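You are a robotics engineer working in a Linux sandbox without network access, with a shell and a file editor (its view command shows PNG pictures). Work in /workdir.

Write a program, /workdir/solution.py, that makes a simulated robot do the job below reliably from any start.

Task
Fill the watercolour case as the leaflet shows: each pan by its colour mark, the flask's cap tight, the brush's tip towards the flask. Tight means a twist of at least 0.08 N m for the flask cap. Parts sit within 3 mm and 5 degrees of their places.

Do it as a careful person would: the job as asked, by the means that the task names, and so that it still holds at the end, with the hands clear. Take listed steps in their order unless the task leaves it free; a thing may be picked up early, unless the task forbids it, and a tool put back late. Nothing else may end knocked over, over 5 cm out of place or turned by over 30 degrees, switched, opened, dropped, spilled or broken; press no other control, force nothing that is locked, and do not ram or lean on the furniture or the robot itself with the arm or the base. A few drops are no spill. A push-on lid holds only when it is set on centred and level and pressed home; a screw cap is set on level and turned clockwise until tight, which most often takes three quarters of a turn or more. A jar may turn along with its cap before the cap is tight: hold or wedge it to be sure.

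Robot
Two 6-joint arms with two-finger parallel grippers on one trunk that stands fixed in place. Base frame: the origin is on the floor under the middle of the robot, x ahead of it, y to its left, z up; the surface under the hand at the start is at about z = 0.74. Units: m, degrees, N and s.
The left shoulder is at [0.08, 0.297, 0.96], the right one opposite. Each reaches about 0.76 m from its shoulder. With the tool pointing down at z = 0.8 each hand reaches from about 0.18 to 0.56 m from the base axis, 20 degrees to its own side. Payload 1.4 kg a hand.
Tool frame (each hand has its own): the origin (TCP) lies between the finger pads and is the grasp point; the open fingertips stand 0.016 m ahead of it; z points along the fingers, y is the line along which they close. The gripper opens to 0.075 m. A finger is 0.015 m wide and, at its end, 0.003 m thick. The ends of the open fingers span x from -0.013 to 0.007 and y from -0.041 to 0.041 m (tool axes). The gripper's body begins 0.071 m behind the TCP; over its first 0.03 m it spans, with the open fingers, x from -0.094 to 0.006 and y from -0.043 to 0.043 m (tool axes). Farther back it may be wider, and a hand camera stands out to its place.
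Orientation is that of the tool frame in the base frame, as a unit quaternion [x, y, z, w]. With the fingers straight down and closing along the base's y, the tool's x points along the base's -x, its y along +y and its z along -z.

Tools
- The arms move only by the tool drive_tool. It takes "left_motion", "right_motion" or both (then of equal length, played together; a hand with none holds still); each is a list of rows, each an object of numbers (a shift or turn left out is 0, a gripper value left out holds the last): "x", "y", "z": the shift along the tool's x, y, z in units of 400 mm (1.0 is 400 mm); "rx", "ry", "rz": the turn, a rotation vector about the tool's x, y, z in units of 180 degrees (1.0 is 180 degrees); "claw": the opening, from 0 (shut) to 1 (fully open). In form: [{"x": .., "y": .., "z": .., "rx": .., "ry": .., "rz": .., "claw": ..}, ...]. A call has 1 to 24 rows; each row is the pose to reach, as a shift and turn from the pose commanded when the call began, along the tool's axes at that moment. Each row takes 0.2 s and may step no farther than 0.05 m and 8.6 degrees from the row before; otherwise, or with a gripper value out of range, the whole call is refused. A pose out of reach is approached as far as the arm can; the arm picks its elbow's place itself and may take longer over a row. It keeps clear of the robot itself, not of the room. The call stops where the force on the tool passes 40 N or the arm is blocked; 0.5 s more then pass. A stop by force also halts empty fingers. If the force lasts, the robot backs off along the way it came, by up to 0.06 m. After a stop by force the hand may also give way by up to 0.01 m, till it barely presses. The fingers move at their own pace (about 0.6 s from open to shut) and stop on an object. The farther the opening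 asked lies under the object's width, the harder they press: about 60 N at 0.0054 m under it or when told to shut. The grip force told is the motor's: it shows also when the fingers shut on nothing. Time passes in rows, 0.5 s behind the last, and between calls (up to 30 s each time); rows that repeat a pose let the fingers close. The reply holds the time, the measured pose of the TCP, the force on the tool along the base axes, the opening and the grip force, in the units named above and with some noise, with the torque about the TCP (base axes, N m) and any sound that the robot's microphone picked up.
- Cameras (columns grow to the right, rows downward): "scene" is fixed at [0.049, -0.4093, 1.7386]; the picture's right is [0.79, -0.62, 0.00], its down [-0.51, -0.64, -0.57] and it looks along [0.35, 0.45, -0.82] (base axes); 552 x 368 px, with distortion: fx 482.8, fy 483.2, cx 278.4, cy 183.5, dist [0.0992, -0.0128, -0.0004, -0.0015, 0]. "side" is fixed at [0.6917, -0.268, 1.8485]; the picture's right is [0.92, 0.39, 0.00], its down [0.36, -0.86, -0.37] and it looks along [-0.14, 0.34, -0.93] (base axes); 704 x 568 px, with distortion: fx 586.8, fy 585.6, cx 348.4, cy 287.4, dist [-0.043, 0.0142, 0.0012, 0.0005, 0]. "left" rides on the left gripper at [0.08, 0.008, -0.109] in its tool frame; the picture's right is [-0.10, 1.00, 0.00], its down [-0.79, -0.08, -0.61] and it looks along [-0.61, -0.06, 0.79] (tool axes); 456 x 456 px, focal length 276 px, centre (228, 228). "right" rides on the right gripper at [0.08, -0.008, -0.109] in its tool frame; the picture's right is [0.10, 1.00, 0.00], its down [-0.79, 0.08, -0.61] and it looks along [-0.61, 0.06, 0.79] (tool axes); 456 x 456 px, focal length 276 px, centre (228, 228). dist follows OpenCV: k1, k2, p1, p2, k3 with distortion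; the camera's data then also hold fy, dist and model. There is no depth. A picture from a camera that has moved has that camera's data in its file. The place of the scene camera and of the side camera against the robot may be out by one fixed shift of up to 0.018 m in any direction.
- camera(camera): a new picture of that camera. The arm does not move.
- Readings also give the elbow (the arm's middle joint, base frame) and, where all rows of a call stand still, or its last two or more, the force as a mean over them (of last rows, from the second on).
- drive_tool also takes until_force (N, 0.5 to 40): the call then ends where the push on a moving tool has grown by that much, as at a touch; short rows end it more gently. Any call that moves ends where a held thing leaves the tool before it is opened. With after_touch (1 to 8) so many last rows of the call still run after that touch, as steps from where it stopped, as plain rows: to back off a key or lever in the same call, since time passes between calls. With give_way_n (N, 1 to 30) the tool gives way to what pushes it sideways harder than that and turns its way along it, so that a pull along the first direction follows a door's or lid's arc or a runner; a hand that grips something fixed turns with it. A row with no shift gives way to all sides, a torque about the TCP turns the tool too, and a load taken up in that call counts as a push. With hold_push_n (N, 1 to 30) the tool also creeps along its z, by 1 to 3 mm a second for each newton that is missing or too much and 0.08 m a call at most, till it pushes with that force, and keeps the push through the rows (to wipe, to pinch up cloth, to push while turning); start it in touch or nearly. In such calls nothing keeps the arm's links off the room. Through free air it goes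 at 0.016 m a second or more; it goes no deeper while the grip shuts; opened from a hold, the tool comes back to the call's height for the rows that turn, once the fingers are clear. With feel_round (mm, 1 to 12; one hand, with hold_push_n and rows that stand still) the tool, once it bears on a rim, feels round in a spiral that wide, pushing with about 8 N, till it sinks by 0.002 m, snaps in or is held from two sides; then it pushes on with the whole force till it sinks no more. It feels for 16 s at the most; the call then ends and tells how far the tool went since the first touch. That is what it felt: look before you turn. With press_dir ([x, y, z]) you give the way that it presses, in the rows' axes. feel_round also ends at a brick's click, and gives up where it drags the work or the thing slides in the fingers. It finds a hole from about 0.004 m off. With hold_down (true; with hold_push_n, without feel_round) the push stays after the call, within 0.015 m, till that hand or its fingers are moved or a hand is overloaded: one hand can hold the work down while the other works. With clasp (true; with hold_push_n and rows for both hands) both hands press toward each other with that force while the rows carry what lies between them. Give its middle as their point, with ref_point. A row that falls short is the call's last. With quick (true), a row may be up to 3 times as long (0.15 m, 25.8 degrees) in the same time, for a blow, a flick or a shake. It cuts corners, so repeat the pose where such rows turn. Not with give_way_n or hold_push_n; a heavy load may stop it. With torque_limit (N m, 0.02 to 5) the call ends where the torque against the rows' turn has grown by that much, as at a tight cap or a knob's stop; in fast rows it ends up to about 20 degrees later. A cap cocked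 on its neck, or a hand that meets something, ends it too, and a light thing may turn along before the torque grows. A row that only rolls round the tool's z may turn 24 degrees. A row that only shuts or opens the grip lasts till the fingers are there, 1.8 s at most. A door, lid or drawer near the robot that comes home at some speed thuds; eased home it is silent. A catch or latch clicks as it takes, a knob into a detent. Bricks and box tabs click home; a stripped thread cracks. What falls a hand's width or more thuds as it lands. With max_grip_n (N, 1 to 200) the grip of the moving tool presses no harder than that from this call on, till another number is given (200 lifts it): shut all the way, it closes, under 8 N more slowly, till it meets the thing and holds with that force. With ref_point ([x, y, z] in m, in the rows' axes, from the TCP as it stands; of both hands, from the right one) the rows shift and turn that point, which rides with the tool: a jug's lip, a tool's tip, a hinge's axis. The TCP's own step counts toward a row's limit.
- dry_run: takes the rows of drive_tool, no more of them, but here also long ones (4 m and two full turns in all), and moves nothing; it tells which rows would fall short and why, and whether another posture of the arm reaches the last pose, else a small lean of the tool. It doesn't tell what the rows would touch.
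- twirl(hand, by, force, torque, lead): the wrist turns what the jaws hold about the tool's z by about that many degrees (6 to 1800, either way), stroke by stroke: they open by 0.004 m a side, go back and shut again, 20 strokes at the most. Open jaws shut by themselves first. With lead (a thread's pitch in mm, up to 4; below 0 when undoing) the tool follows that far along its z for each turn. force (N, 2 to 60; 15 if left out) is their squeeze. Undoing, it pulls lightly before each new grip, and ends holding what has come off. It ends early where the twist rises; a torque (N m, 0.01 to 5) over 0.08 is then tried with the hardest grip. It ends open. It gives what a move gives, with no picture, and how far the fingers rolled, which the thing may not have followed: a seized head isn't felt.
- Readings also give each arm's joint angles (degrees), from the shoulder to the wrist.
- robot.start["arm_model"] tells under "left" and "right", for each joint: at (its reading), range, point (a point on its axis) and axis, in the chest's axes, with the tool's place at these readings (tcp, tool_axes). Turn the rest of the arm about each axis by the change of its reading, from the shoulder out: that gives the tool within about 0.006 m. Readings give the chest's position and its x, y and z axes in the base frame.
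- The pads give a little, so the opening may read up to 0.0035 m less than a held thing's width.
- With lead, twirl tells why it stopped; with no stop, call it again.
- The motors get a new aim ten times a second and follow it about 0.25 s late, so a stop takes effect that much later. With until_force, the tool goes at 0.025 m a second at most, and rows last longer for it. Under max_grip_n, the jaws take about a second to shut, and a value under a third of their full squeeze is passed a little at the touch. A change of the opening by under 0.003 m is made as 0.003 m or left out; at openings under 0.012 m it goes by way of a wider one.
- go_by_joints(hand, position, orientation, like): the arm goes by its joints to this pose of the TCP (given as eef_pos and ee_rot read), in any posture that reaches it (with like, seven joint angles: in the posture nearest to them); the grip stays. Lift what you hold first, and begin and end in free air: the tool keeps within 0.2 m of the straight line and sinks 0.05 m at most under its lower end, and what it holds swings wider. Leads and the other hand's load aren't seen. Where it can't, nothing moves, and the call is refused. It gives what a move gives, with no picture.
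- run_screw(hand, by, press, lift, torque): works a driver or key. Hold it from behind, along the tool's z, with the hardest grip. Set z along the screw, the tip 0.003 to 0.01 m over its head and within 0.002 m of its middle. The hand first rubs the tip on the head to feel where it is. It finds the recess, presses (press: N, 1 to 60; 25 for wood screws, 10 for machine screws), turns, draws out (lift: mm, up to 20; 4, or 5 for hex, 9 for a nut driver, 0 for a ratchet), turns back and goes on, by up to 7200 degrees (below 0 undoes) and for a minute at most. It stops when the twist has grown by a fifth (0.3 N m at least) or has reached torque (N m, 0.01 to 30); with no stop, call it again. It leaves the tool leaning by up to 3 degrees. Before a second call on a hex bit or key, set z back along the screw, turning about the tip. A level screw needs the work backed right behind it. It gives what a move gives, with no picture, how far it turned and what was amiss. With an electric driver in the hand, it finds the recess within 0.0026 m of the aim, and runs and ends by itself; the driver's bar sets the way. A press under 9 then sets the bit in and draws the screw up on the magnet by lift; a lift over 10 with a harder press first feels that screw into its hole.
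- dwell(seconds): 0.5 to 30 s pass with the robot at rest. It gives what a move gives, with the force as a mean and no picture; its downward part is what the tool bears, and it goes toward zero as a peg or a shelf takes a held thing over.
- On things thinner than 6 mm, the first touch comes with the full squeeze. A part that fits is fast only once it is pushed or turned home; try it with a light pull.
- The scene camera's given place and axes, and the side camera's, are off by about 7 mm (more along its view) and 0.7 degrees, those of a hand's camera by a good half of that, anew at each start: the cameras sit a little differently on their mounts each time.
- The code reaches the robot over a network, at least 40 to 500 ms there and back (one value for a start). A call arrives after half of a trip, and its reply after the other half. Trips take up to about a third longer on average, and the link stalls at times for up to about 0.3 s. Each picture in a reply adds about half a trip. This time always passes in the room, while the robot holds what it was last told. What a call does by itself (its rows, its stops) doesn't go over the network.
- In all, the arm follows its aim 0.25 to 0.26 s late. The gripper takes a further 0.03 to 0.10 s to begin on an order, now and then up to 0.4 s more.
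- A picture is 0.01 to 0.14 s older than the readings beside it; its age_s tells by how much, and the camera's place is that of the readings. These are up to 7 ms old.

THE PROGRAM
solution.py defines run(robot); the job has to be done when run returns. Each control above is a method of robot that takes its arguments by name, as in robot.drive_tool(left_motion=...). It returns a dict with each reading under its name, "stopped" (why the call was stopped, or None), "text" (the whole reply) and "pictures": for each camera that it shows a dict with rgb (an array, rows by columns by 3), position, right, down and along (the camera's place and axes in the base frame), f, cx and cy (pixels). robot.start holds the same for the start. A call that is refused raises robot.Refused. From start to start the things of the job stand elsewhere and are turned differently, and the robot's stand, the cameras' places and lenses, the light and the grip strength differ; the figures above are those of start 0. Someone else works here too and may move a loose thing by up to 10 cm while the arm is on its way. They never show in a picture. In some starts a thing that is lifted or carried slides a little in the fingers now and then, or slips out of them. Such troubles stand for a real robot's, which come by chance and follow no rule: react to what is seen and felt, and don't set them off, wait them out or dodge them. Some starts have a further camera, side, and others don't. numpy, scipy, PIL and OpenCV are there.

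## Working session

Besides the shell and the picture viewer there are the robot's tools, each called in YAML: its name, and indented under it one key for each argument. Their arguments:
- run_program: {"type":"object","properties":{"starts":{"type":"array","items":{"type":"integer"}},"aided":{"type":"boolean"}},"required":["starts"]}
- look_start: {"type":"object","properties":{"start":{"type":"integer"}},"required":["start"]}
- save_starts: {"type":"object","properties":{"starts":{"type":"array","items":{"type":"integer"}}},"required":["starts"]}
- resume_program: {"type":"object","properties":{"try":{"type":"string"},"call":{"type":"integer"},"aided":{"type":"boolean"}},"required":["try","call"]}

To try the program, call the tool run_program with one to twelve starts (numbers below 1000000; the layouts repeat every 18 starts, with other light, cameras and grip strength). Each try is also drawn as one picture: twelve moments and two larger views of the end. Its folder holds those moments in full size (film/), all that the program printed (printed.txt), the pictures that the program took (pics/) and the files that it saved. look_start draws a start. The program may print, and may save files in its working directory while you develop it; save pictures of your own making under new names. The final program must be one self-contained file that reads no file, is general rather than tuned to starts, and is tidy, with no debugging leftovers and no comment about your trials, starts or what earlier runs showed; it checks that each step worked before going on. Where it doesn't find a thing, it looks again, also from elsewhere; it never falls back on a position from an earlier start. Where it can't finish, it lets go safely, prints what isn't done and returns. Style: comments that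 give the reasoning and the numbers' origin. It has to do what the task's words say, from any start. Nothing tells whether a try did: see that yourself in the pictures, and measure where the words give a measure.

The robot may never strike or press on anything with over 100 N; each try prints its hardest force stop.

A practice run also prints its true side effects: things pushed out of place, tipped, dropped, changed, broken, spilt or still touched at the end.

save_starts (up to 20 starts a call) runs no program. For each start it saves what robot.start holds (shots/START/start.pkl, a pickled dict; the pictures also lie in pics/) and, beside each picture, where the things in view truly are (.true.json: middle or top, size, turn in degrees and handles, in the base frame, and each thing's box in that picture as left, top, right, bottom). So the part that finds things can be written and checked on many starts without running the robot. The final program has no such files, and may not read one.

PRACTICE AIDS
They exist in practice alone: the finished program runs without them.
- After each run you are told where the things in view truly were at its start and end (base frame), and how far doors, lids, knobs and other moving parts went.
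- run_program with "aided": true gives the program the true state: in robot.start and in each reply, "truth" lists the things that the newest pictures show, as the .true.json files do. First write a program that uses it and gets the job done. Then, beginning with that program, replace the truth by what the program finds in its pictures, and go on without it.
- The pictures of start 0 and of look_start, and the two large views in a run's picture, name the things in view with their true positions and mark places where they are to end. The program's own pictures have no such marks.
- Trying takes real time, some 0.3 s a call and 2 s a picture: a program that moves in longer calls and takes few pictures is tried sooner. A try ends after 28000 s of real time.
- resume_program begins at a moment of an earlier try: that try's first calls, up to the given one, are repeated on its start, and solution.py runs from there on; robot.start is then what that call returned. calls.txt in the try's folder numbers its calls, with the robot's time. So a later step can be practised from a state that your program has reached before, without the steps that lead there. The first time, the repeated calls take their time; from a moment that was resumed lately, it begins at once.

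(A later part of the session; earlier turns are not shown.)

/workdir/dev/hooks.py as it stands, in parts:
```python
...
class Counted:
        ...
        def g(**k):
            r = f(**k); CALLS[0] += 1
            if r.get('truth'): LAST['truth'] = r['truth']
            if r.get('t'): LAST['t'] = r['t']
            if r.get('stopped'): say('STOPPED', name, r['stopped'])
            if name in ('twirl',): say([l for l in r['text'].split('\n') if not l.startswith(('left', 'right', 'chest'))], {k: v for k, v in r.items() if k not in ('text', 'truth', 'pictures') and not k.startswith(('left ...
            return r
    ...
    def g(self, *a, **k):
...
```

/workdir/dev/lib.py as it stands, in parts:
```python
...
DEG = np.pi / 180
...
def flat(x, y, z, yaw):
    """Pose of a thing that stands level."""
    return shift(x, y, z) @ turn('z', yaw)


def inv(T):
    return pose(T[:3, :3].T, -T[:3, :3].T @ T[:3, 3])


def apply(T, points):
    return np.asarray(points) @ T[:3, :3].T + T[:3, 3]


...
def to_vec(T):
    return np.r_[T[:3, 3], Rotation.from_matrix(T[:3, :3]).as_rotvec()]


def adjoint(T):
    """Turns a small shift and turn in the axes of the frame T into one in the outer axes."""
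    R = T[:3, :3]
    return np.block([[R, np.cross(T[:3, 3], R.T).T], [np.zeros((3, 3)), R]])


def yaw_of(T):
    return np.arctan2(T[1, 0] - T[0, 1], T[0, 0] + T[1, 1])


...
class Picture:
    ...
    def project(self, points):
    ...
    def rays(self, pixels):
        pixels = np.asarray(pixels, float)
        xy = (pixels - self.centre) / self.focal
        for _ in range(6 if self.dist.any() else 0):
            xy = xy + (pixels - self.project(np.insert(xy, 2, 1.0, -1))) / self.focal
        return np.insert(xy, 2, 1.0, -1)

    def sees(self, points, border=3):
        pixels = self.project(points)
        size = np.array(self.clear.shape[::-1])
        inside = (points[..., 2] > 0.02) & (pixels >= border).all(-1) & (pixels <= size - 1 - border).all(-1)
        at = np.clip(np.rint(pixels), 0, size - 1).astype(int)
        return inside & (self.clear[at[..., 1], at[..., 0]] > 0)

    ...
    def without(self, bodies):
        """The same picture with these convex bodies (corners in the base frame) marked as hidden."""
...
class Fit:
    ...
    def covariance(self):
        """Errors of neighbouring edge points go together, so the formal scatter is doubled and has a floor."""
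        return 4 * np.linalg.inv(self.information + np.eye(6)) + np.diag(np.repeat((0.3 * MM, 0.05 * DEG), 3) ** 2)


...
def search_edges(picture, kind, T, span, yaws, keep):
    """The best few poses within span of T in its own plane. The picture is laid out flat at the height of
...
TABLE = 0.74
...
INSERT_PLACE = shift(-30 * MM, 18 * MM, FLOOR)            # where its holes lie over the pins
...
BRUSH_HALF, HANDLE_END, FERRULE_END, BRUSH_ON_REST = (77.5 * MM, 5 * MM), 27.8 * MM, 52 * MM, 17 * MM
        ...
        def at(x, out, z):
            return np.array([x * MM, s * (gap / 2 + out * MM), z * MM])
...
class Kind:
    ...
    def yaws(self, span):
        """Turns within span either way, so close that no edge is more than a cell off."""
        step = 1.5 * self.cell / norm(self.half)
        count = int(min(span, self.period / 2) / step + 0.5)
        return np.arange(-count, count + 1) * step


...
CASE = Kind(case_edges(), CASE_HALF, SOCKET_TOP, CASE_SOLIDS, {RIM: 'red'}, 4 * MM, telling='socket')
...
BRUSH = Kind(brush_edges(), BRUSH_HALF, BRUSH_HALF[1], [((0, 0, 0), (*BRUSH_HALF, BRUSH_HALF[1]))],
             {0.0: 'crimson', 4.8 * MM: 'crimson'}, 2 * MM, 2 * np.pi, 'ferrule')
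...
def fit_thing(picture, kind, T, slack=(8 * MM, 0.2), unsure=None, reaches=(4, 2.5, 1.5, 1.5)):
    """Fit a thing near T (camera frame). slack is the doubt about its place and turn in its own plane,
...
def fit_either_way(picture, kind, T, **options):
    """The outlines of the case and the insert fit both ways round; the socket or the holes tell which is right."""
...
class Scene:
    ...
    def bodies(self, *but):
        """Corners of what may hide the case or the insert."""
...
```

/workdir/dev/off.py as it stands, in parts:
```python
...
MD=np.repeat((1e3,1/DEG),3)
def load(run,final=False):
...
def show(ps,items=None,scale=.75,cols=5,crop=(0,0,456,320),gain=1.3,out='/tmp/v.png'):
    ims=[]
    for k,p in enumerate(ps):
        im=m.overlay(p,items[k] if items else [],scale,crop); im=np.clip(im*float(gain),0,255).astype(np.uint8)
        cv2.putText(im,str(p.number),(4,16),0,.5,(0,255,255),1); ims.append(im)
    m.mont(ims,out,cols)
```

```bash
cd /workdir/runs; ls 031_start102; for s in 102 110 111 103; do echo == $s; sed -n '/> achieve cap/,/< achieve/p' 031_start$s/dev.txt | cut -c1-150 | grep -E "hook|stroke|nudge|tip_on|sits|STOP" | head -40; done
```

```text
calls.txt
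dev.txt
film
film.png
log.pkl
pics
printed.txt
solution.py
states.pkl
== 102
 428       hook 1 1.5 -3.0286505227693494 9.116255832186114
 428     tip_on <cap right w29 lean0 c1.0 gap27.3> (454.5,-96.2,50.1,-151.1) 0 = True [ 0.3  0.7  6.1  0.5  0.  -0.2]
 435        stroke True 0.03 0.05 0.0278 [-0.4  0.4  2.6 -0.  -0.5 -0.3]
 439     STOPPED drive_tool stopped in row 4 (right hand): the torque grew by the amount asked; the commanded pose is now the measured one
 439        stroke False -0.01 0.02 0.0281 [ -1.4  -1.7   1.2   0.2  -0.1 -75.7]
 440        nudge 0.09 0.0281
 441        nudge 0.17 0.0281
 442        nudge 0.21 0.0281
 448      sits p94 cap = False fit38/0.90 [ 0.8  1.8  1.3 -0.2 -0.1 -0. ] true(454,-94,55,24,t0)
 451      sits p95 cap = True fit37/0.93 [-0.   1.8  1.1 -0.1  0.1  0. ] true(454,-94,55,24,t0)
== 110
 612       hook -1 1.5 -3.254821702845856 8.569023270756038
 612     tip_on <cap right w29 lean0 c0.9 gap27.3> (379.0,2.3,50.2,66.5) 0 = True [ 0.3 -0.2  5.3  0.1 -0.5 -0. ]
 619     STOPPED drive_tool stopped in row 4 (right hand): the torque grew by the amount asked; the commanded pose is now the measured one
 619        stroke False 0.02 0.02 0.0277 [ -0.7  -1.8   2.4   0.2   0.  -78.1]
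 620        nudge 0.15 0.0277
 621        nudge 0.19 0.0277
 622        nudge 0.2 0.0277
 623        nudge 0.2 0.0277
 624        nudge 0.21 0.0277
 625        nudge 0.27 0.0277
 631      sits p145 cap = False fit38/0.88 [ 1.3 -1.9  1.3  0.2  0.1  0. ] true(381,0,56,61,t0)
 634      sits p146 cap = True fit39/0.95 [ 1.5 -0.9  1.1 -0.   0.4 -0. ] true(381,0,56,61,t0)
 716      stroke True -0.03 0.07 0.0279 [-3.  -0.4 -0.2  0.4 -0.3 -0.5]
 721    sits p165 cap = False fit28/0.67 [-0.2 -2.   1.   0.   0.2 -0. ] true(381,1,55,-28,t0)
 724    sits p166 cap = False fit42/0.93 [-1.3 -1.9  1.5  0.1 -0.1  0. ] true(381,1,55,-28,t0)
 726    sits p167 cap = False fit5/0.11 [ 0.5 -0.4  0.1  0.   0.  -0. ] true(381,1,55,-28,t0)
 727    sits p168 flask = False fit32/0.53 [ 0.2 -0.3  0.3  0.1 -0.3 -1.4] true(381,1,12,65,t0)
 741      stroke True 0.03 0.04 0.0278 [ 0.   1.2  1.4 -0.3 -0.   0.1]
 746    sits p171 cap = True fit40/0.91 [-0.5 -1.9  1.   0.2 -0.4  0. ] true(381,1,55,-116,t0)
== 111
 451       hook -1 1.5 -3.2379004027324187 9.457865442725755
 451     tip_on <cap right w29 lean0 c0.5 gap27.8> (394.0,-49.2,48.7,-111.5) 0 = True [-0.2  0.7  6.2 -0.   0.5 -0. ]
 455        stroke True -0.01 0.03 0.0282 [-0.2  1.1 -0.  -0.3 -0.1 -0.3]
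 460        stroke True 0.03 0.03 0.0282 [-0.2  1.3 -0.2 -0.4 -0.2  0.1]
 464        stroke True 0.02 0.02 0.0282 [-0.4  1.   0.6 -0.5 -0.2 -0.3]
 468        stroke True 0.01 0.04 0.0282 [-0.5  1.3  0.6 -0.4 -0.2 -0. ]
 473        stroke True 0.07 0.04 0.028 [-0.4  0.4 -0.  -0.6 -0.2 -0.3]
 477        stroke True 0.05 0.03 0.028 [-0.1  1.4  0.3 -0.4 -0.2 -0.4]
 481        stroke True 0.02 0.03 0.0278 [-0.4  1.2 -0.4 -0.7 -0.3  0.1]
 487        stroke True 0.04 0.1 0.0275 [-0.8  0.7 -0.1 -0.2 -0.2 -0.5]
 491     STOPPED drive_tool stopped in row 5 (right hand): the torque grew by the amount asked; the commanded pose is now the measured one
 491        stroke False 0.01 0.05 0.0275 [ -1.5  -0.1  -1.3   0.2  -0.6 -71.5]
 492        nudge 0.24 0.0275
 497      sits p106 cap = True fit38/0.90 [-0.2  0.3  0.1 -0.1 -0.1 -0. ] true(393,-49,50,123,t0)
== 103
 480       hook -1 1.5 -3.9071280721229007 9.51014916415649
 480     tip_on <cap right w29 lean0 c0.5 gap27.5> (296.1,-106.3,49.5,84.1) 0 = True [ 0.1 -0.9  5.6 -0.  -0.  -0. ]
 484        stroke True 0.06 0.07 0.0277 [-0.1 -0.2  1.4 -0.4  0.  -0.2]
 488        stroke True 0.04 0.03 0.0277 [-0.4  0.2  1.  -0.3 -0.  -0.3]
 492        stroke True 0.06 0.03 0.0277 [ 0.  -0.3  0.7 -0.5 -0.2 -0.2]
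 496        stroke True 0.01 0.08 0.0275 [-0.2  0.2  0.4 -0.4 -0.1 -0.3]
 500        stroke True -0.01 0.04 0.0275 [-0.2  0.4  0.4 -0.3 -0.1 -0.2]
 504        stroke True 0.01 0.07 0.0275 [-1.1  0.5  0.9 -0.2 -0.2 -0.3]
 508        stroke True 0.01 0.03 0.0275 [-1.   0.5  0.9 -0.  -0.3 -0.1]
 512        stroke True 0.04 0.14 0.0277 [-0.2  0.2  0.4 -0.3 -0.  -0.5]
 516     STOPPED drive_tool stopped in row 5 (right hand): the torque grew by the amount asked; the commanded pose is now the measured one
 516        stroke False 0.05 0.03 0.0279 [ -0.4  -1.   -0.8  -0.   -0.2 -70.1]
 517        nudge 0.31 0.0279
 523      sits p105 cap = False fit30/0.70 [-0.2 -0.7  0.   0.3  0.2  0. ] true(294,-107,50,-165,t0)
 526      sits p106 cap = True fit34/0.83 [-0.4 -0.1  0.6  0.1  0.1  0. ] true(294,-107,50,-165,t0)
```

```bash
cd /workdir/runs; grep -c retake 031_start*/dev.txt; grep -h retake 031_start110/dev.txt | head -12;  sed -n '/> achieve brush/,$p' 031_start103/dev.txt | cut -c1-150 | grep -v retake | head -70
```

```text
031_start102/dev.txt:80
031_start103/dev.txt:110
031_start110/dev.txt:140
031_start111/dev.txt:86
   8 retake 1 [ 0.2 -0.1  0.1 -0.2 -0.1 -0.2] elbow 95
  11 retake 1 [ 0.2  0.1 -0.1 -0.  -0.  -0.1] elbow 95
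  14 retake 1 [-0.1 -0.2  0.2 -0.1 -0.1 -0. ] elbow 95
  17 retake 1 [ 0.  -0.1  0.2 -0.1 -0.2 -0.2] elbow 68
  22 retake 1 [ 0.1  0.1 -0.1  0.  -0.1 -0.3] elbow 67
  25 retake 1 [ 0.1  0.2 -0.3  0.1 -0.1 -0.1] elbow 37
  28 retake 1 [ 0.  -0.3  0.7 -0.5 -0.1 -0. ] elbow 37
  32 retake 1 [ 0.3 -0.1  0.1 -0.1 -0.1 -0.3] elbow 95
  39 retake 1 [ 0.   0.1 -0.2 -0.   0.  -0. ] elbow 67
  46 retake 1 [ 0.1 -0.2  0.4 -0.3 -0.  -0.1] elbow 39
  49 retake 1 [ 0.   0.2 -0.4  0.2 -0.   0. ] elbow 37
  53 retake 1 [-0.  -0.1  0.3 -0.3 -0.1 -0.1] elbow 73
 526 > achieve brush
 526  > install brush
 526   > pick brush 
 530     see p107 brush 20.0m 209.4m = False (689.4,-234.9,19.1,106.4)true(699,-281,12,-75,t0)
 530     see p107 brush 130.0m 3141.6m = False (689.4,-234.9,19.1,106.4)true(699,-281,12,-75,t0)
 530    > search brush
 533      see p108 brush 160.0m 3141.6m = True (706.3,-283.3,18.8,-76.2)true(699,-281,12,-75,t0)
 533    < search = True 
 536     see p109 brush 20.0m 209.4m = True (706.4,-285.4,17.7,-76.2)true(699,-281,12,-75,t0)
 540     settle right (711.9,-334.4,25.2,-49.2) = 3.3m [1.9 0.2 2.6]
 541     close_on <brush right w10 lean41 c3.5 gap7.9> = True 
 543     see_held <brush right w10 lean41 c3.5 gap7.9> p110 = False [ 0. -0.  0.  0.  0.  0.]
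 544    > put_back <brush right w10 lean41 c3.5 gap0.0>
 545     STOPPED drive_tool stopped in row 1 (right hand): the held thing left the tool; the commanded pose is now the measured one
 546     > search brush
 548       see_base p111 (-340.1,162.3,-701.0,109.8) = False (386.4,-86.7,-0.6,173.8)true(385,-87,0,174,t0)
 548       see_askew p111 brush 120.0m 3141.6m = False (707.1,-284.7,38.4,-76.3)t41true(786,-266,-1,-76,t14)
 550       see_base p112 (-340.1,162.3,-701.0,109.8) = False (386.4,-86.7,-0.6,173.8)true(385,-87,0,174,t0)
 550       see_askew p112 brush 120.0m 3141.6m = False (707.1,-284.7,38.4,-76.3)t41true(786,-266,-1,-76,t14)
 553       see_base p113 (-340.1,162.3,-701.0,109.8) = False (386.4,-86.7,-0.6,173.8)true(385,-87,0,174,t0)
 553       see_askew p113 brush 120.0m 3141.6m = False (707.1,-284.7,38.4,-76.3)t41true(786,-266,-1,-76,t14)
 600     < search = True 
 600    < put_back = None 
 605     see p130 brush 20.0m 209.4m = False (788.3,-265.5,18.0,-77.0)true(786,-266,-1,-76,t14)
 605     see p130 brush 130.0m 3141.6m = False (788.3,-265.5,18.0,-77.0)true(786,-266,-1,-76,t14)
 605    > search brush
 608      see p131 brush 160.0m 3141.6m = False (788.3,-265.5,18.0,-77.0)true(786,-266,-1,-76,t14)
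 608      see_askew p131 brush 120.0m 3141.6m = True (792.8,-265.7,5.0,-83.8)t0true(786,-266,-1,-76,t14)
 608    < search = True 
 608   < pick = None 
 608  < install = False 
 611   view_case right = True (387.7,-86.5,0.0,173.7)true(385,-87,0,174,t0)
 611  > set_aside brush
 611   > pick brush 
 611   < pick = None 
 611  < set_aside = False 
 611  > bring_case
 611    case_route = [None,[]] 
 611  < bring_case = False 
 611 < achieve = False 
 611 CHECKPOINT achieve ('brush',) t=930.0 cpu=76
 611 > inspect
 614   see_base p133 (-30.0,18.0,-727.6,0.0) = True (387.8,-86.1,-1.3,173.8)true(385,-87,0,174,t0)
 614   sits p133 insert = True fit217/0.99 [-0.  -0.1  0.   0.3 -0.1  0. ] true(413,-107,12,174,t0)
 614   see_base p133 (-84.0,43.0,-727.6,0.0) = True (387.8,-86.1,-1.3,173.8)true(385,-87,0,174,t0)
 614   sits p133 yellow = False fit52/0.76 [-0.9  0.2  0.4 -0.1 -0.6 -0.1] true(464,-138,12,174,t0)
 614   see_base p133 (-48.0,43.0,-727.6,0.0) = True (387.8,-86.1,-1.3,173.8)true(385,-87,0,174,t0)
 614   sits p133 orange = True fit63/0.94 [-0.8  0.1  0.4 -0.1 -0.3 -0.1] true(428,-134,12,-6,t0)
 614   see_base p133 (-12.0,43.0,-727.6,0.0) = True (387.8,-86.1,-1.3,173.8)true(385,-87,0,174,t0)
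 614   sits p133 red = True fit65/1.00 [-0.8  0.1  0.1 -0.2 -0.1 -0.2] true(392,-131,12,-6,t0)
 614   see_base p133 (24.0,43.0,-727.6,0.0) = True (387.8,-86.1,-1.3,173.8)true(385,-87,0,174,t0)
 614   sits p133 purple = True fit68/1.00 [-0.5  0.2  0.1 -0.2 -0.  -0. ] true(357,-127,12,174,t0)
 614   see_base p133 (-84.0,-7.0,-727.6,0.0) = True (387.8,-86.1,-1.3,173.8)true(385,-87,0,174,t0)
 614   sits p133 blue = True fit48/1.00 [-0.9 -0.2  0.2 -0.  -0.4  0.2] true(469,-88,12,-6,t0)
 614   see_base p133 (-48.0,-7.0,-727.6,0.0) = True (387.8,-86.1,-1.3,173.8)true(385,-87,0,174,t0)
 614   sits p133 green = True fit62/0.94 [-0.9 -0.3  0.1  0.  -0.4  0.3] true(433,-85,12,174,t0)
 614   see_base p133 (-12.0,-7.0,-727.6,0.0) = True (387.8,-86.1,-1.3,173.8)true(385,-87,0,174,t0)
 614   sits p133 brown = True fit67/1.00 [-0.8 -0.3  0.1 -0.2 -0.2 -0.3] true(398,-81,12,-6,t0)
 614   see_base p133 (24.0,-7.0,-727.6,0.0) = True (387.8,-86.1,-1.3,173.8)true(385,-87,0,174,t0)
 614   sits p133 black = True fit68/1.00 [-0.6 -0.5 -0.2 -0.1 -0.2  0.1] true(362,-77,12,-6,t0)
 614   see_base p133 (88.0,30.0,-689.6,0.0) = True (387.8,-86.2,-0.2,173.7)true(385,-87,0,174,t0)
 614   sits p133 cap = True fit25/1.00 [-0.4 -0.3  0.2 -0.2 -0.1  0. ] true(294,-107,50,-165,t0)
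 617   see_base p134 (-84.0,43.0,-727.6,0.0) = True (389.4,-86.5,-0.4,173.6)true(385,-87,0,174,t0)
 617   sits p134 yellow = True fit68/1.00 [-0.9 -0.1 -0.1  0.1 -0.1 -0.1] true(464,-138,12,174,t0)
 617 < inspect = None 
 617 > achieve brush
 617  > set_aside brush
 617   > pick brush 
 617   < pick = None 
 617  < set_aside = False 
```

```bash
cd /workdir/dev; cat off.py; grep -n "survey" ../runs/031_start103/dev.txt | cut -c1-600; sed -n '536,547p' ../runs/031_start103/calls.txt | cut -c1-260
```

```text
from lib import *
import pickle,m,time,glob
np.set_printoptions(linewidth=200,suppress=True,precision=2)
MD=np.repeat((1e3,1/DEG),3)
def load(run,final=False):
    f=glob.glob(f'/workdir/runs/{run}*/log.pkl')[0]
    D=pickle.load(open(f,'rb')); out=[]
    last={e['side']:e['values'] for e in D['pics']}
    for k,e in enumerate(D['pics']):
        c=Calibration(e['side'],e['mount']); c.values=last[e['side']] if final else e['values']; c.values=c.values if len(c.values)==17 else np.r_[c.values[:12],0,0,c.values[12],0,0]; c.fingers=final or e.get('fingers'); c.views=[None]*7 if c.fingers else []; c.gain=e.get('gain',np.ones(3))
        G=e['given']; p=Picture(dict(rgb=e['rgb'],right=G[:3,0],down=G[:3,1],along=G[:3,2],position=G[:3,3],f=276.2,cx=228,cy=228),c)
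        p.clear=np.unpackbits(e['clear']).reshape(456,456).copy(); p.gap=e['gap']; p.number=k; p.at=e.get('at'); p.placed=e.get('placed'); p.truth=e.get('truth'); out.append(p)
    return out,D['extra']
def show(ps,items=None,scale=.75,cols=5,crop=(0,0,456,320),gain=1.3,out='/tmp/v.png'):
    ims=[]
    for k,p in enumerate(ps):
        im=m.overlay(p,items[k] if items else [],scale,crop); im=np.clip(im*float(gain),0,255).astype(np.uint8)
        cv2.putText(im,str(p.number),(4,16),0,.5,(0,255,255),1); ims.append(im)
    m.mont(ims,out,cols)
30: 100  survey = None {'case': '(595.7,-99.7,0.0,177.9)', 'insert': '(645.3,163.0,-0.6,-85.4)', 'flask': '(602.9,-281.5,-2.5,-33.4)', 'cap': '(441.8,-260.7,0.1,4.4)', 'brush': '(689.4,-234.9,19.1,106.4)', 'rest': '(689.4,-234.9,19.1,106.4)', 'orange': '(534.7,45.0,-1.0,-0.9)', 'blue': '(351.6,-27.0,0.5,45.0)', 'purple': '(315.7,-335.0,0.2,30.0)', 'yellow': '(277.4,-237.7,-0.2,-89.6)', 'black': '(484.0,251.5,-1.5,40.5)', 'red': '(303.3,192.5,-1.3,29.3)', 'green': '(540.9,-311.6,0.9,50.5)', 'brown': '(432.9,-339.9,0.3,89.6)'}
31: 100 CHECKPOINT survey () t=128.7 cpu=42
536 828.3 s camera
537 830.4 s drive_tool
538 831.4 s drive_tool
539 832.4 s drive_tool
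540 833.4 s drive_tool
541 834.5 s drive_tool
542 834.5 s camera
543 834.7 s camera
544 836.2 s drive_tool
545 837.2 s drive_tool
546 838.0 s go_by_joints
547 842.6 s drive_tool
```

```bash
cd /workdir/dev; python3 - <<'EOF'
from off import *
ps,_=load('031_start103')
show([ps[k] for k in (6,7,108,109,110,111,130,131)],None,.8,4)
EOF
```

```text
(no output)
```

View /tmp/v.png

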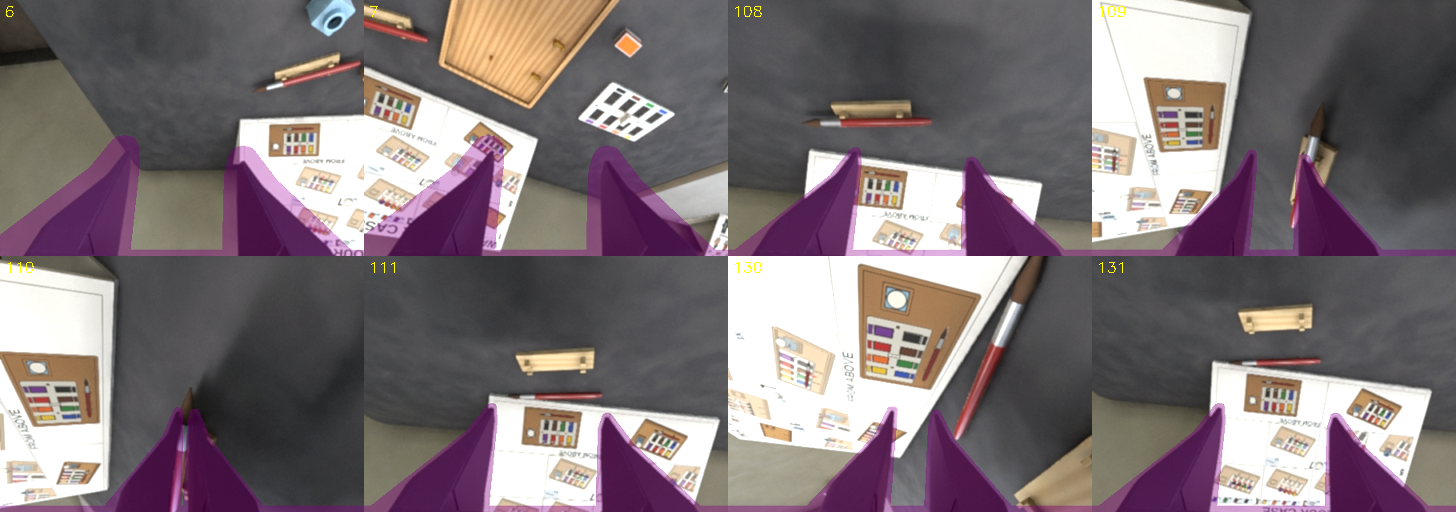

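```bash
cd /workdir/runs; grep -hE "STOPPED|put_back <|see_held.*False|carry.*False" 031_start1*/dev.txt | cut -c1-150; echo; grep -hE "STOPPED|put_back <|carry.*False" 027_start103/printed.txt | cut -c1-150 | head; echo; grep -H "close_on <brush" 031*/dev.txt 027*/printed.txt | cut -c1-150; for s in 102 103 110 111; do echo $s; grep CHECKPOINT 031_start$s/dev.txt | awk '{printf "%s:%s%s ", $1,$3,$4}'; echo; done
```

```text
 439     STOPPED drive_tool stopped in row 4 (right hand): the torque grew by the amount asked; the commanded pose is now the measured one
 260    > put_back <orange right w32 lean25 c4.0 gap31.0>
 516     STOPPED drive_tool stopped in row 5 (right hand): the torque grew by the amount asked; the commanded pose is now the measured one
 543     see_held <brush right w10 lean41 c3.5 gap7.9> p110 = False [ 0. -0.  0.  0.  0.  0.]
 544    > put_back <brush right w10 lean41 c3.5 gap0.0>
 545     STOPPED drive_tool stopped in row 1 (right hand): the held thing left the tool; the commanded pose is now the measured one
 325    > put_back <insert left w24 lean25 c3.0 gap23.1>
 619     STOPPED drive_tool stopped in row 4 (right hand): the torque grew by the amount asked; the commanded pose is now the measured one
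 491     STOPPED drive_tool stopped in row 5 (right hand): the torque grew by the amount asked; the commanded pose is now the measured one
 507     see_held <brush right w10 lean22 c1.6 gap8.2> p108 = False [ 0. -0.  0.  0.  0.  0.]

 265    > put_back <blue right w21 lean10 c1.0 gap20.0>
 452    > put_back <cap right w29 lean0 c0.5 gap27.4>
 455     STOPPED drive_tool stopped in row 8 (right hand): the force on the tool passed its limit at 40 N (the readings are from after the stop); the 

031_start102/dev.txt: 460     close_on <brush right w10 lean22 c1.6 gap8.1> = True 
031_start103/dev.txt: 541     close_on <brush right w10 lean41 c3.5 gap7.9> = True 
031_start110/dev.txt: 643     close_on <brush right w10 lean40 c4.4 gap8.3> = True 
031_start110/dev.txt: 673     close_on <brush right w10 lean0 c0.0 gap8.8> = True 
031_start111/dev.txt: 505     close_on <brush right w10 lean22 c1.6 gap8.2> = True 
027_start101/printed.txt: 405     close_on <brush right w10 lean28 c2.8 gap7.8> = True 
027_start102/printed.txt: 502     close_on <brush right w10 lean22 c1.7 gap8.1> = True 
027_start103/printed.txt: 566     close_on <brush right w10 lean30 c4.0 gap8.8> = True 
027_start110/printed.txt: 553     close_on <brush right w10 lean40 c3.6 gap8.5> = True 
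102
98:calibrate() 98:survey() 149:bring_case() 179:calibrate() 204:achieve('insert',) 224:achieve('yellow',) 243:achieve('orange',) 264:achieve('red',) 288:achieve('purple',) 313:achieve('blue',) 335:achieve('green',) 356:achieve('brown',) 381:achieve('black',) 404:achieve('flask',) 451:achieve('cap',) 474:achieve('brush',) 
103
100:calibrate() 100:survey() 132:bring_case() 163:calibrate() 190:achieve('insert',) 213:achieve('yellow',) 291:achieve('orange',) 315:achieve('red',) 341:achieve('purple',) 363:achieve('blue',) 384:achieve('green',) 414:achieve('brown',) 438:achieve('black',) 459:achieve('flask',) 526:achieve('cap',) 611:achieve('brush',) 617:achieve('brush',) 623:achieve('brush',) 
110
110:calibrate() 207:survey() 270:bring_case() 298:calibrate() 362:achieve('insert',) 385:achieve('yellow',) 410:achieve('orange',) 436:achieve('red',) 467:achieve('purple',) 488:achieve('blue',) 517:achieve('green',) 541:achieve('brown',) 566:achieve('black',) 593:achieve('flask',) 634:achieve('cap',) 688:achieve('brush',) 746:achieve('cap',) 
111
96:calibrate() 96:survey() 142:bring_case() 172:calibrate() 200:achieve('insert',) 217:achieve('yellow',) 266:achieve('orange',) 288:achieve('red',) 313:achieve('purple',) 334:achieve('blue',) 358:achieve('green',) 386:achieve('brown',) 410:achieve('black',) 432:achieve('flask',) 497:achieve('cap',) 529:achieve('brush',) 
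```

```bash
cd /workdir/runs; grep "survey =" 031_start110/dev.txt | cut -c1-700;  sed -n '/> achieve insert/,/< achieve/p' 031_start110/dev.txt | grep -v retake | cut -c1-150 | head -32; echo; sed -n '/> achieve orange/,/< achieve/p' 031_start103/dev.txt | grep -v retake | grep -E "tip_in|close_on|see_held|sits" | cut -c1-150 | head -20;  echo; sed -n '/> achieve orange/,/< achieve/p' 031_start111/dev.txt | grep -v retake | grep -E "tip_in|close_on|see |search|sits" | cut -c1-150 | head -20
```

```text
 207  survey = None {'case': '(711.2,-95.7,0.0,19.6)', 'insert': '(721.7,272.8,1.9,-175.4)', 'flask': '(657.7,-281.6,-0.6,5.0)', 'cap': '(546.1,-422.1,0.3,-0.7)', 'yellow': '(432.6,-281.6,0.7,83.7)', 'orange': '(387.2,-6.3,0.2,66.3)', 'blue': '(430.5,-116.4,0.8,0.5)', 'black': '(454.4,126.1,-0.5,-4.7)', 'green': '(512.4,-213.7,-0.5,-25.0)', 'purple': '(505.1,-488.7,1.2,-88.3)', 'brown': '(563.3,-293.2,-0.8,69.7)', 'red': '(559.3,125.2,-0.3,-51.8)', 'brush': '(763.3,-341.2,18.6,-121.1)', 'rest': '(763.3,-341.2,18.6,-121.1)'}
 298 > achieve insert
 298  > set_aside insert
 298   > pick insert 
 298   < pick = None 
 298  < set_aside = False 
 298  > pull_insert
 301    see p89 insert 25.0m 209.4m = True (725.8,272.8,1.3,-175.3)true(726,266,0,-176,t0)
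 302    settle left (658.7,293.4,19.3,89.5) = 1.4m [-1.  -0.5 -0.8]
 304   > search insert
 307     see p90 insert 160.0m 3141.6m = True (625.8,285.0,0.5,-171.0)true(628,278,0,-172,t0)
 307   < search = True 
 307  < pull_insert = True 
 307  > install insert
 307   > pick insert 
 310     see p91 insert 20.0m 209.4m = True (627.5,285.5,2.0,-171.1)true(628,278,0,-172,t0)
 314     settle left (622.9,284.8,27.6,8.9) = 1.6m [-0.4  0.1 -1.6]
 315     close_on <insert left w24 lean25 c3.0 gap23.1> = True 
 317     see_held <insert left w24 lean25 c3.0 gap23.1> p92 = True [ 0.8 -0.2  0.3  0.2  0.2 -0.2]
 318   < pick = <insert left w24 lean25 c3.0 gap23.1> 
 318   > put_in <insert left w24 lean25 c3.0 gap23.1>
 320     carry <insert left w24 lean25 c3.0 gap23.1> (343.4,-112.2,42.0,66.7) = True 
 322     see_held <insert left w24 lean25 c3.0 gap23.1> p93 = True [-0.  -0.1 -0.  -0.  -0.   0. ]
 322     see_base p93 (-30.0,18.0,-727.6,0.0) = False (371.8,-91.8,0.0,66.7)true(372,-92,0,66,t0)
 325     aim <insert left w24 lean25 c3.0 gap23.1> (-30.0,18.0,-727.6,0.0) 29.6m = False 
 325    > put_back <insert left w24 lean25 c3.0 gap23.1>
 327      carry <insert left w24 lean25 c3.0 gap23.1> (330.0,240.0,20.0,180.0) = True 
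 329      see_held <insert left w24 lean25 c3.0 gap23.1> p95 = True [ 0.   0.1  0.   0.   0.  -0. ]
 332    < put_back = None 
 332   < put_in = False 
 332  < install = False 
 336   view_case right = True (370.8,-91.8,0.0,66.5)true(372,-92,0,66,t0)
 336  > install insert

 225     close_on <orange right w32 lean25 c4.0 gap31.0> = True 
 227     see_held <orange right w32 lean25 c4.0 gap31.0> p60 = True [-2.6  0.  -0.2  0.  -1.3 -0. ]
 231     see_held <orange right w32 lean25 c4.0 gap31.0> p61 = True [-2.8  0.   0.4 -0.1  5.4  0.1]
 234     see_held <orange right w32 lean25 c4.0 gap31.0> p62 = True [-0. -0. -0. -0.  0.  0.]
 237     tip_in <orange right w32 lean25 c4.0 gap31.0> (432.5,-134.8,11.3,-6.4) 0 = False [ 2.6 -0.   7.5  0.  -0.5 -0.2]
 240     see_held <orange right w32 lean25 c4.0 gap31.0> p63 = True [ 0. -0.  0.  0. -0. -0.]
 243     tip_in <orange right w32 lean25 c4.0 gap31.0> (432.2,-133.9,11.3,-6.2) 1 = False [ 2.4  2.4  7.9  0.4 -0.5  0.5]
 246     see_held <orange right w32 lean25 c4.0 gap31.0> p64 = True [ 0. -0. -0. -0.  0.  0.]
 251     tip_in <orange right w32 lean25 c4.0 gap31.0> (432.3,-134.8,11.4,-6.3) 2 = False [ 6.6  3.3  8.   0.2 -1.4  0.3]
 253     see_held <orange right w32 lean25 c4.0 gap31.0> p65 = True [-1.5  0.   2.   0.1 -3.4 -0.1]
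 259     tip_in <orange right w32 lean25 c4.0 gap31.0> (432.5,-134.8,11.4,-6.4) 3 = False [ 4.8  1.5  6.   0.5 -1.3 -0. ]
 263      see_held <orange right w32 lean25 c4.0 gap31.0> p66 = True [ 0. -0.  0.  0. -0. -0.]
 277     close_on <orange right w32 lean5 c1.1 gap31.0> = True 
 278     see_held <orange right w32 lean5 c1.1 gap31.0> p69 = True [-0.5  0.   0.2 -0.1  0.3  0.1]
 281     see_held <orange right w32 lean5 c1.1 gap31.0> p70 = True [0. 0. 0. 0. 0. 0.]
 287     tip_in <orange right w32 lean5 c1.1 gap31.0> (430.9,-133.9,11.7,-6.5) 0 = True [ 0.8 -0.3  1.1 -0.2 -0.2  0.2]
 291     sits p71 orange = True fit61/0.91 [-0.1 -0.6  0.4  0.  -0.  -0.2] true(428,-133,12,-6,t0)

 220     see p61 orange 20.0m 209.4m = True (352.8,265.3,0.3,34.7)true(354,263,0,-146,t0)
 224     close_on <orange left w21 lean5 c0.8 gap19.8> = True 
 232     tip_in <orange left w21 lean5 c0.8 gap19.8> (457.3,72.3,11.8,69.1) 0 = True [-2.2  1.4  3.9  0.3  0.  -0.1]
 236     sits p64 orange = False fit30/0.44 [-1.4  0.2  0.3  0.2 -0.1  0.1] true(451,70,18,-112,t0)
 239     sits p65 orange = False fit28/0.41 [-2.1 -0.8 -0.2  0.1 -0.3  0. ] true(451,70,18,-112,t0)
 242     sits p66 orange = False fit27/0.41 [ 1.3  0.4  0.3 -0.1  0.3  0.3] true(451,70,18,-112,t0)
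 247    > search orange
 249    < search = True 
 253     close_on <orange left w21 lean5 c0.8 gap20.0> = True 
 263     tip_in <orange left w21 lean5 c0.8 gap20.0> (457.6,73.5,12.0,-111.2) 0 = True [ 0.2 -0.1  2.9  0.2  0.3 -0.2]
 266     sits p73 orange = True fit68/1.00 [-0.   0.7  0.3  0.3 -0.1 -0.4] true(456,71,12,-112,t0)
```

```bash
cd /workdir/dev; python3 - <<'EOF'
from off import *
ps,_=load('031_start110')
T=flat(.77,-.344,.757,-116*DEG)
L=[]
for p in ps[:70]:
    if p.calibration.side=='right':
        e=apply(inv(p.T)@T,[(-.077,0,0),(0,0,0),(.077,0,0)])
        if p.sees(e).any(): L.append(p); print(p.number,p.sees(e),p.project(e).round().tolist())
show(L[:4]+[ps[93],ps[94]],None,.8,3)
EOF
```

```text
0 [False False  True] [[548.0, 260.0], [498.0, 270.0], [451.0, 279.0]]
4 [ True False False] [[195.0, 257.0], [160.0, 242.0], [122.0, 225.0]]
5 [False  True  True] [[473.0, 222.0], [427.0, 224.0], [382.0, 225.0]]
6 [ True  True  True] [[353.0, 162.0], [311.0, 151.0], [265.0, 139.0]]
7 [ True False False] [[16.0, 122.0], [-53.0, 79.0], [-149.0, 19.0]]
16 [ True False False] [[30.0, 159.0], [-76.0, 123.0], [-246.0, 64.0]]
17 [ True False False] [[197.0, 217.0], [158.0, 227.0], [122.0, 237.0]]
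18 [False False  True] [[170.0, 199.0], [129.0, 203.0], [86.0, 208.0]]
19 [False False  True] [[175.0, 213.0], [135.0, 218.0], [93.0, 224.0]]
20 [ True  True False] [[108.0, 184.0], [49.0, 176.0], [-28.0, 165.0]]
21 [ True  True False] [[101.0, 163.0], [47.0, 141.0], [-29.0, 109.0]]
22 [ True False False] [[14.0, 71.0], [-89.0, -41.0], [-336.0, -311.0]]
23 [ True False False] [[39.0, 158.0], [-29.0, 74.0], [-149.0, -74.0]]
37 [False False  True] [[102.0, 317.0], [70.0, 300.0], [33.0, 280.0]]
38 [ True  True False] [[59.0, 225.0], [17.0, 198.0], [-36.0, 166.0]]
39 [False  True  True] [[325.0, 256.0], [290.0, 249.0], [253.0, 241.0]]
41 [False False  True] [[570.0, 118.0], [507.0, 120.0], [445.0, 122.0]]
42 [ True  True  True] [[198.0, 164.0], [155.0, 143.0], [103.0, 118.0]]
55 [ True  True False] [[61.0, 228.0], [20.0, 202.0], [-32.0, 170.0]]
56 [False  True  True] [[324.0, 256.0], [289.0, 248.0], [252.0, 240.0]]
57 [ True  True  True] [[198.0, 161.0], [155.0, 139.0], [103.0, 114.0]]
```

View /tmp/v.png

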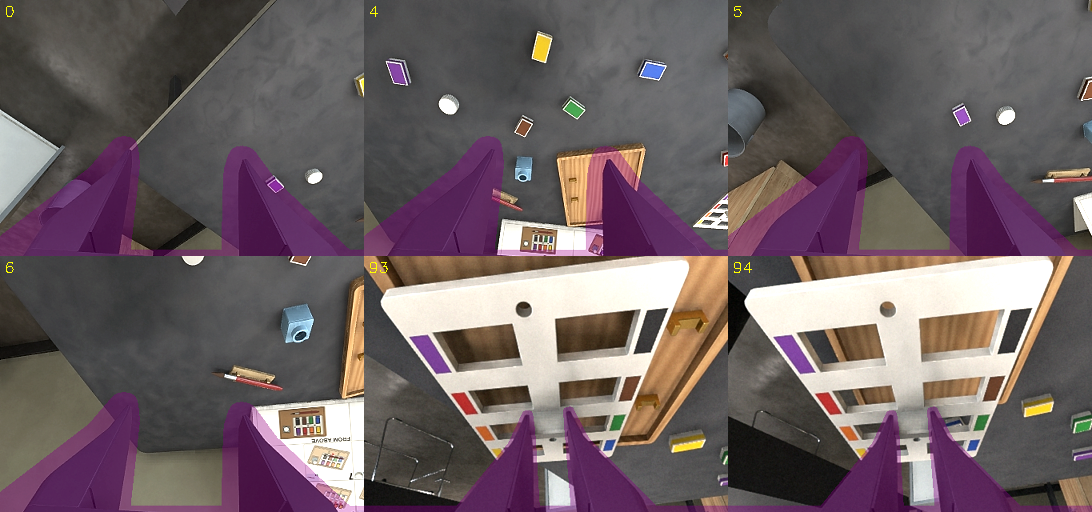

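```bash
cd /workdir/dev; cat ev.py | head -50; python3 - <<'EOF'
from off import *
ps,_=load('031_start110',True)
for k in (6,42,57):
    p=ps[k]
    ray = p.T[:3, :3] @ p.rays((228, 130)); z=TABLE+BRUSH_ON_REST
    middle = p.T[:3, 3] + ray * (z - p.T[2, 3]) / ray[2]
    for T in search_edges(p,BRUSH,inv(p.T)@flat(*middle,0),.3,BRUSH.yaws(np.pi),5):
        f=fit_either_way(p,BRUSH,T,reaches=(6,4,2.5,1.5,1.5)); g=fit_thing(p,BRUSH,T,reaches=(6,4,2.5,1.5,1.5))
        W=p.T@T; print(k,W[:3,3],yaw_of(W)/DEG,f.count,g.count,round(g.share,2),g.parts,g.world[:3,3],yaw_of(g.world)/DEG)
ps,_=load('031_start110')
for k in (93,94):
    p=ps[k]; s=object.__new__(Job); s.at=dict(p.at); s.placed=set()
    view=p.without(s.bodies())
    f=fit_thing(view,CASE,inv(p.T)@s.at['case'],reaches=(8,5,2.5,1.5,1.5)); J=adjoint(inv(INSERT_PLACE))[:2]
    print(k,f.count,f.share,f.parts,np.sqrt(np.diag(J@f.covariance()@J.T))*1e3,to_vec(inv(s.at['case'])@f.world)*MD)
EOF
```

```text
from off import *
import sys,os
KN={'water flask':FLASK,'paint pan':PAN,'flask cap':CAP,'wash brush':BRUSH,'pan insert':INSERT}
def things(p):
    t=p.truth
    if not t: return []
    return t['things'] if isinstance(t,dict) else t
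def cases(kind,runs):
    for r in runs:
        ps,_=load(r)
        for p in ps:
            if not p.calibration.fingers or p.gap<0.03: continue
            for x in things(p):
                if KN.get(x['name']) is not kind: continue
                z=x['foot_top_z'][0]
                if kind is BRUSH:
                    if abs(x['centre'][2]-0.757)>0.002: continue
                    T=flat(*x['centre'][:2],TABLE+BRUSH_ON_REST,x['yaw']*DEG)
                else:
                    if abs(z-TABLE)>0.0015 or x['tilt']>2: continue
                    T=flat(*x['centre'][:2],TABLE,x['yaw']*DEG)
                C=inv(p.T)@T
                if norm(C[:3,3])>0.3: continue
                if p.sees(apply(C,kind.edges.points)).mean()<(0.6 if kind in(BRUSH,INSERT) else 0.95): continue
                if kind is PAN and abs(abs(x['size'][0]-x['size'][1]))>0 : pass
                yield r,p,T,C
def evaluate(kind,runs,step=1,verbose=False):
    res=[];rng=np.random.default_rng(0);seen=set()
    for r,p,T,C in list(cases(kind,runs))[::step]:
        key=(r,tuple(np.round(C[:3,3]/0.01)),round(yaw_of(T),1))
        if key in seen: continue
        seen.add(key)
        G=T@flat(*rng.normal(0,.003,2),0,rng.normal(0,3*DEG))
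        fs=spot(p,kind,G,0.02,12*DEG,3)
        eye=p.T[:3,3]-T[:3,3]; el=np.degrees(np.arcsin(eye[2]/norm(eye)))
        ok=bool(fs) and norm(fs[0].world[:2,3]-T[:2,3])<0.012
        res.append((el,norm(eye),ok,fs[0].share if fs else 0,*( (fs[0].world[:3,3]-T[:3,3])*1e3 if ok else (np.nan,)*3),wrap(yaw_of(fs[0].world)-yaw_of(T),kind.period)/DEG if ok and kind is not CAP else np.nan))
        if verbose and not ok: print('miss',r,p.number,round(el),round(norm(eye),2),bool(fs))
    res=np.array(res,float)
    for lo,hi in((0,40),(40,50),(50,60),(60,70),(70,90)):
        s=res[(res[:,0]>=lo)&(res[:,0]<hi)]
        if len(s): print(f'  el {lo}-{hi} n={len(s)} ok={s[:,2].mean():.2f} share={np.median(s[:,3]):.2f} p10={np.percentile(s[:,3],10):.2f} z={np.nanmean(s[:,6]):.1f}+-{np.nanstd(s[:,6]):.1f} yaw+-{np.nanstd(s[:,7]):.1f}')
RUNS=[os.path.basename(os.path.dirname(f)) for f in sorted(glob.glob('/workdir/runs/02[7-9]*/log.pkl')+glob.glob('/workdir/runs/0[3-9]*/log.pkl'))]
if __name__=='__main__':
    import warnings; warnings.simplefilter('ignore')
    for n in sys.argv[1:]:
        print(n); evaluate(globals()[n],RUNS,verbose=n!='PAN')
6 [ 0.77 -0.34  0.76] -117.30488319013976 71 71 0.99 {np.str_('ferrule'): (np.int64(16), np.int64(16)), np.str_('end'): (np.int64(4), np.int64(4)), np.str_('handle'): (np.int64(51), np.int64(52))} [ 0.77 -0.34  0.76] -115.8816183447049
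6 [ 0.99 -0.17  0.76] 17.70639746266261 0 61 0.85 {np.str_('ferrule'): (np.int64(8), np.int64(16)), np.str_('end'): (np.int64(4), np.int64(4)), np.str_('handle'): (np.int64(49), np.int64(52))} [ 0.99 -0.17  0.76] 17.53686942571141
6 [ 0.79 -0.3   0.76] 68.6122901678176 0 56 0.78 {np.str_('ferrule'): (np.int64(8), np.int64(16)), np.str_('end'): (np.int64(0), np.int64(4)), np.str_('handle'): (np.int64(48), np.int64(52))} [ 0.79 -0.3   0.76] 66.84010385387442
6 [ 0.99 -0.19  0.76] 15.49309777982978 0 60 0.83 {np.str_('ferrule'): (np.int64(8), np.int64(16)), np.str_('end'): (np.int64(4), np.int64(4)), np.str_('handle'): (np.int64(48), np.int64(52))} [ 0.99 -0.19  0.76] 16.755328919181554
6 [ 0.99 -0.16  0.76] -159.35757716396347 0 56 0.78 {np.str_('ferrule'): (np.int64(8), np.int64(16)), np.str_('end'): (np.int64(4), np.int64(4)), np.str_('handle'): (np.int64(44), np.int64(52))} [ 0.99 -0.16  0.76] -159.16623956569563
42 [ 0.99 -0.14  0.76] 8.853198731331306 68 68 0.94 {np.str_('ferrule'): (np.int64(16), np.int64(16)), np.str_('end'): (np.int64(0), np.int64(4)), np.str_('handle'): (np.int64(52), np.int64(52))} [ 0.99 -0.14  0.76] 10.338160714091714
42 [ 0.77 -0.34  0.76] -119.5181828729726 72 72 1.0 {np.str_('ferrule'): (np.int64(16), np.int64(16)), np.str_('end'): (np.int64(4), np.int64(4)), np.str_('handle'): (np.int64(52), np.int64(52))} [ 0.77 -0.34  0.76] -117.16147020601338
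42 [ 0.99 -0.19  0.76] 8.853198731331306 0 61 0.85 {np.str_('ferrule'): (np.int64(8), np.int64(16)), np.str_('end'): (np.int64(3), np.int64(4)), np.str_('handle'): (np.int64(50), np.int64(52))} [ 0.99 -0.19  0.76] 6.65858620012782
42 [ 0.99 -0.21  0.76] 4.426599365665653 0 56 0.78 {np.str_('ferrule'): (np.int64(8), np.int64(16)), np.str_('end'): (np.int64(0), np.int64(4)), np.str_('handle'): (np.int64(48), np.int64(52))} [ 0.99 -0.21  0.76] 5.406015568798708
42 [ 0.9  -0.16  0.76] -165.99747621246195 0 47 0.65 {np.str_('ferrule'): (np.int64(8), np.int64(16)), np.str_('end'): (np.int64(0), np.int64(4)), np.str_('handle'): (np.int64(39), np.int64(52))} [ 0.9  -0.16  0.76] -168.65421261753943
57 [ 0.99 -0.14  0.76] 8.853198731331306 68 68 0.94 {np.str_('ferrule'): (np.int64(16), np.int64(16)), np.str_('end'): (np.int64(0), np.int64(4)), np.str_('handle'): (np.int64(52), np.int64(52))} [ 0.99 -0.14  0.76] 10.498034390160516
57 [ 0.77 -0.34  0.76] -119.5181828729726 72 72 1.0 {np.str_('ferrule'): (np.int64(16), np.int64(16)), np.str_('end'): (np.int64(4), np.int64(4)), np.str_('handle'): (np.int64(52), np.int64(52))} [ 0.77 -0.34  0.76] -117.6132320307286
57 [ 0.99 -0.19  0.76] 8.853198731331306 0 61 0.85 {np.str_('ferrule'): (np.int64(8), np.int64(16)), np.str_('end'): (np.int64(4), np.int64(4)), np.str_('handle'): (np.int64(49), np.int64(52))} [ 0.99 -0.19  0.76] 6.7426645857112195
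57 [ 0.99 -0.21  0.76] 6.639899048498476 0 55 0.76 {np.str_('ferrule'): (np.int64(8), np.int64(16)), np.str_('end'): (np.int64(0), np.int64(4)), np.str_('handle'): (np.int64(47), np.int64(52))} [ 0.99 -0.21  0.76] 5.395578918577394
57 [ 0.9  -0.16  0.76] -165.99747621246195 0 50 0.69 {np.str_('ferrule'): (np.int64(8), np.int64(16)), np.str_('end'): (np.int64(0), np.int64(4)), np.str_('handle'): (np.int64(42), np.int64(52))} [ 0.9  -0.16  0.76] -168.8138953128695
93 68 1.0 {np.str_('rim'): (np.int64(26), np.int64(26)), np.str_('walls'): (np.int64(42), np.int64(42))} [3.58 0.76] [-5.29 -0.25  0.67  0.42 -0.11  0.06]
94 42 1.0 {np.str_('rim'): (np.int64(24), np.int64(24)), np.str_('walls'): (np.int64(18), np.int64(18))} [1996.48    1.51] [-0.    0.92  0.7  -0.02  0.17 -0.13]
```

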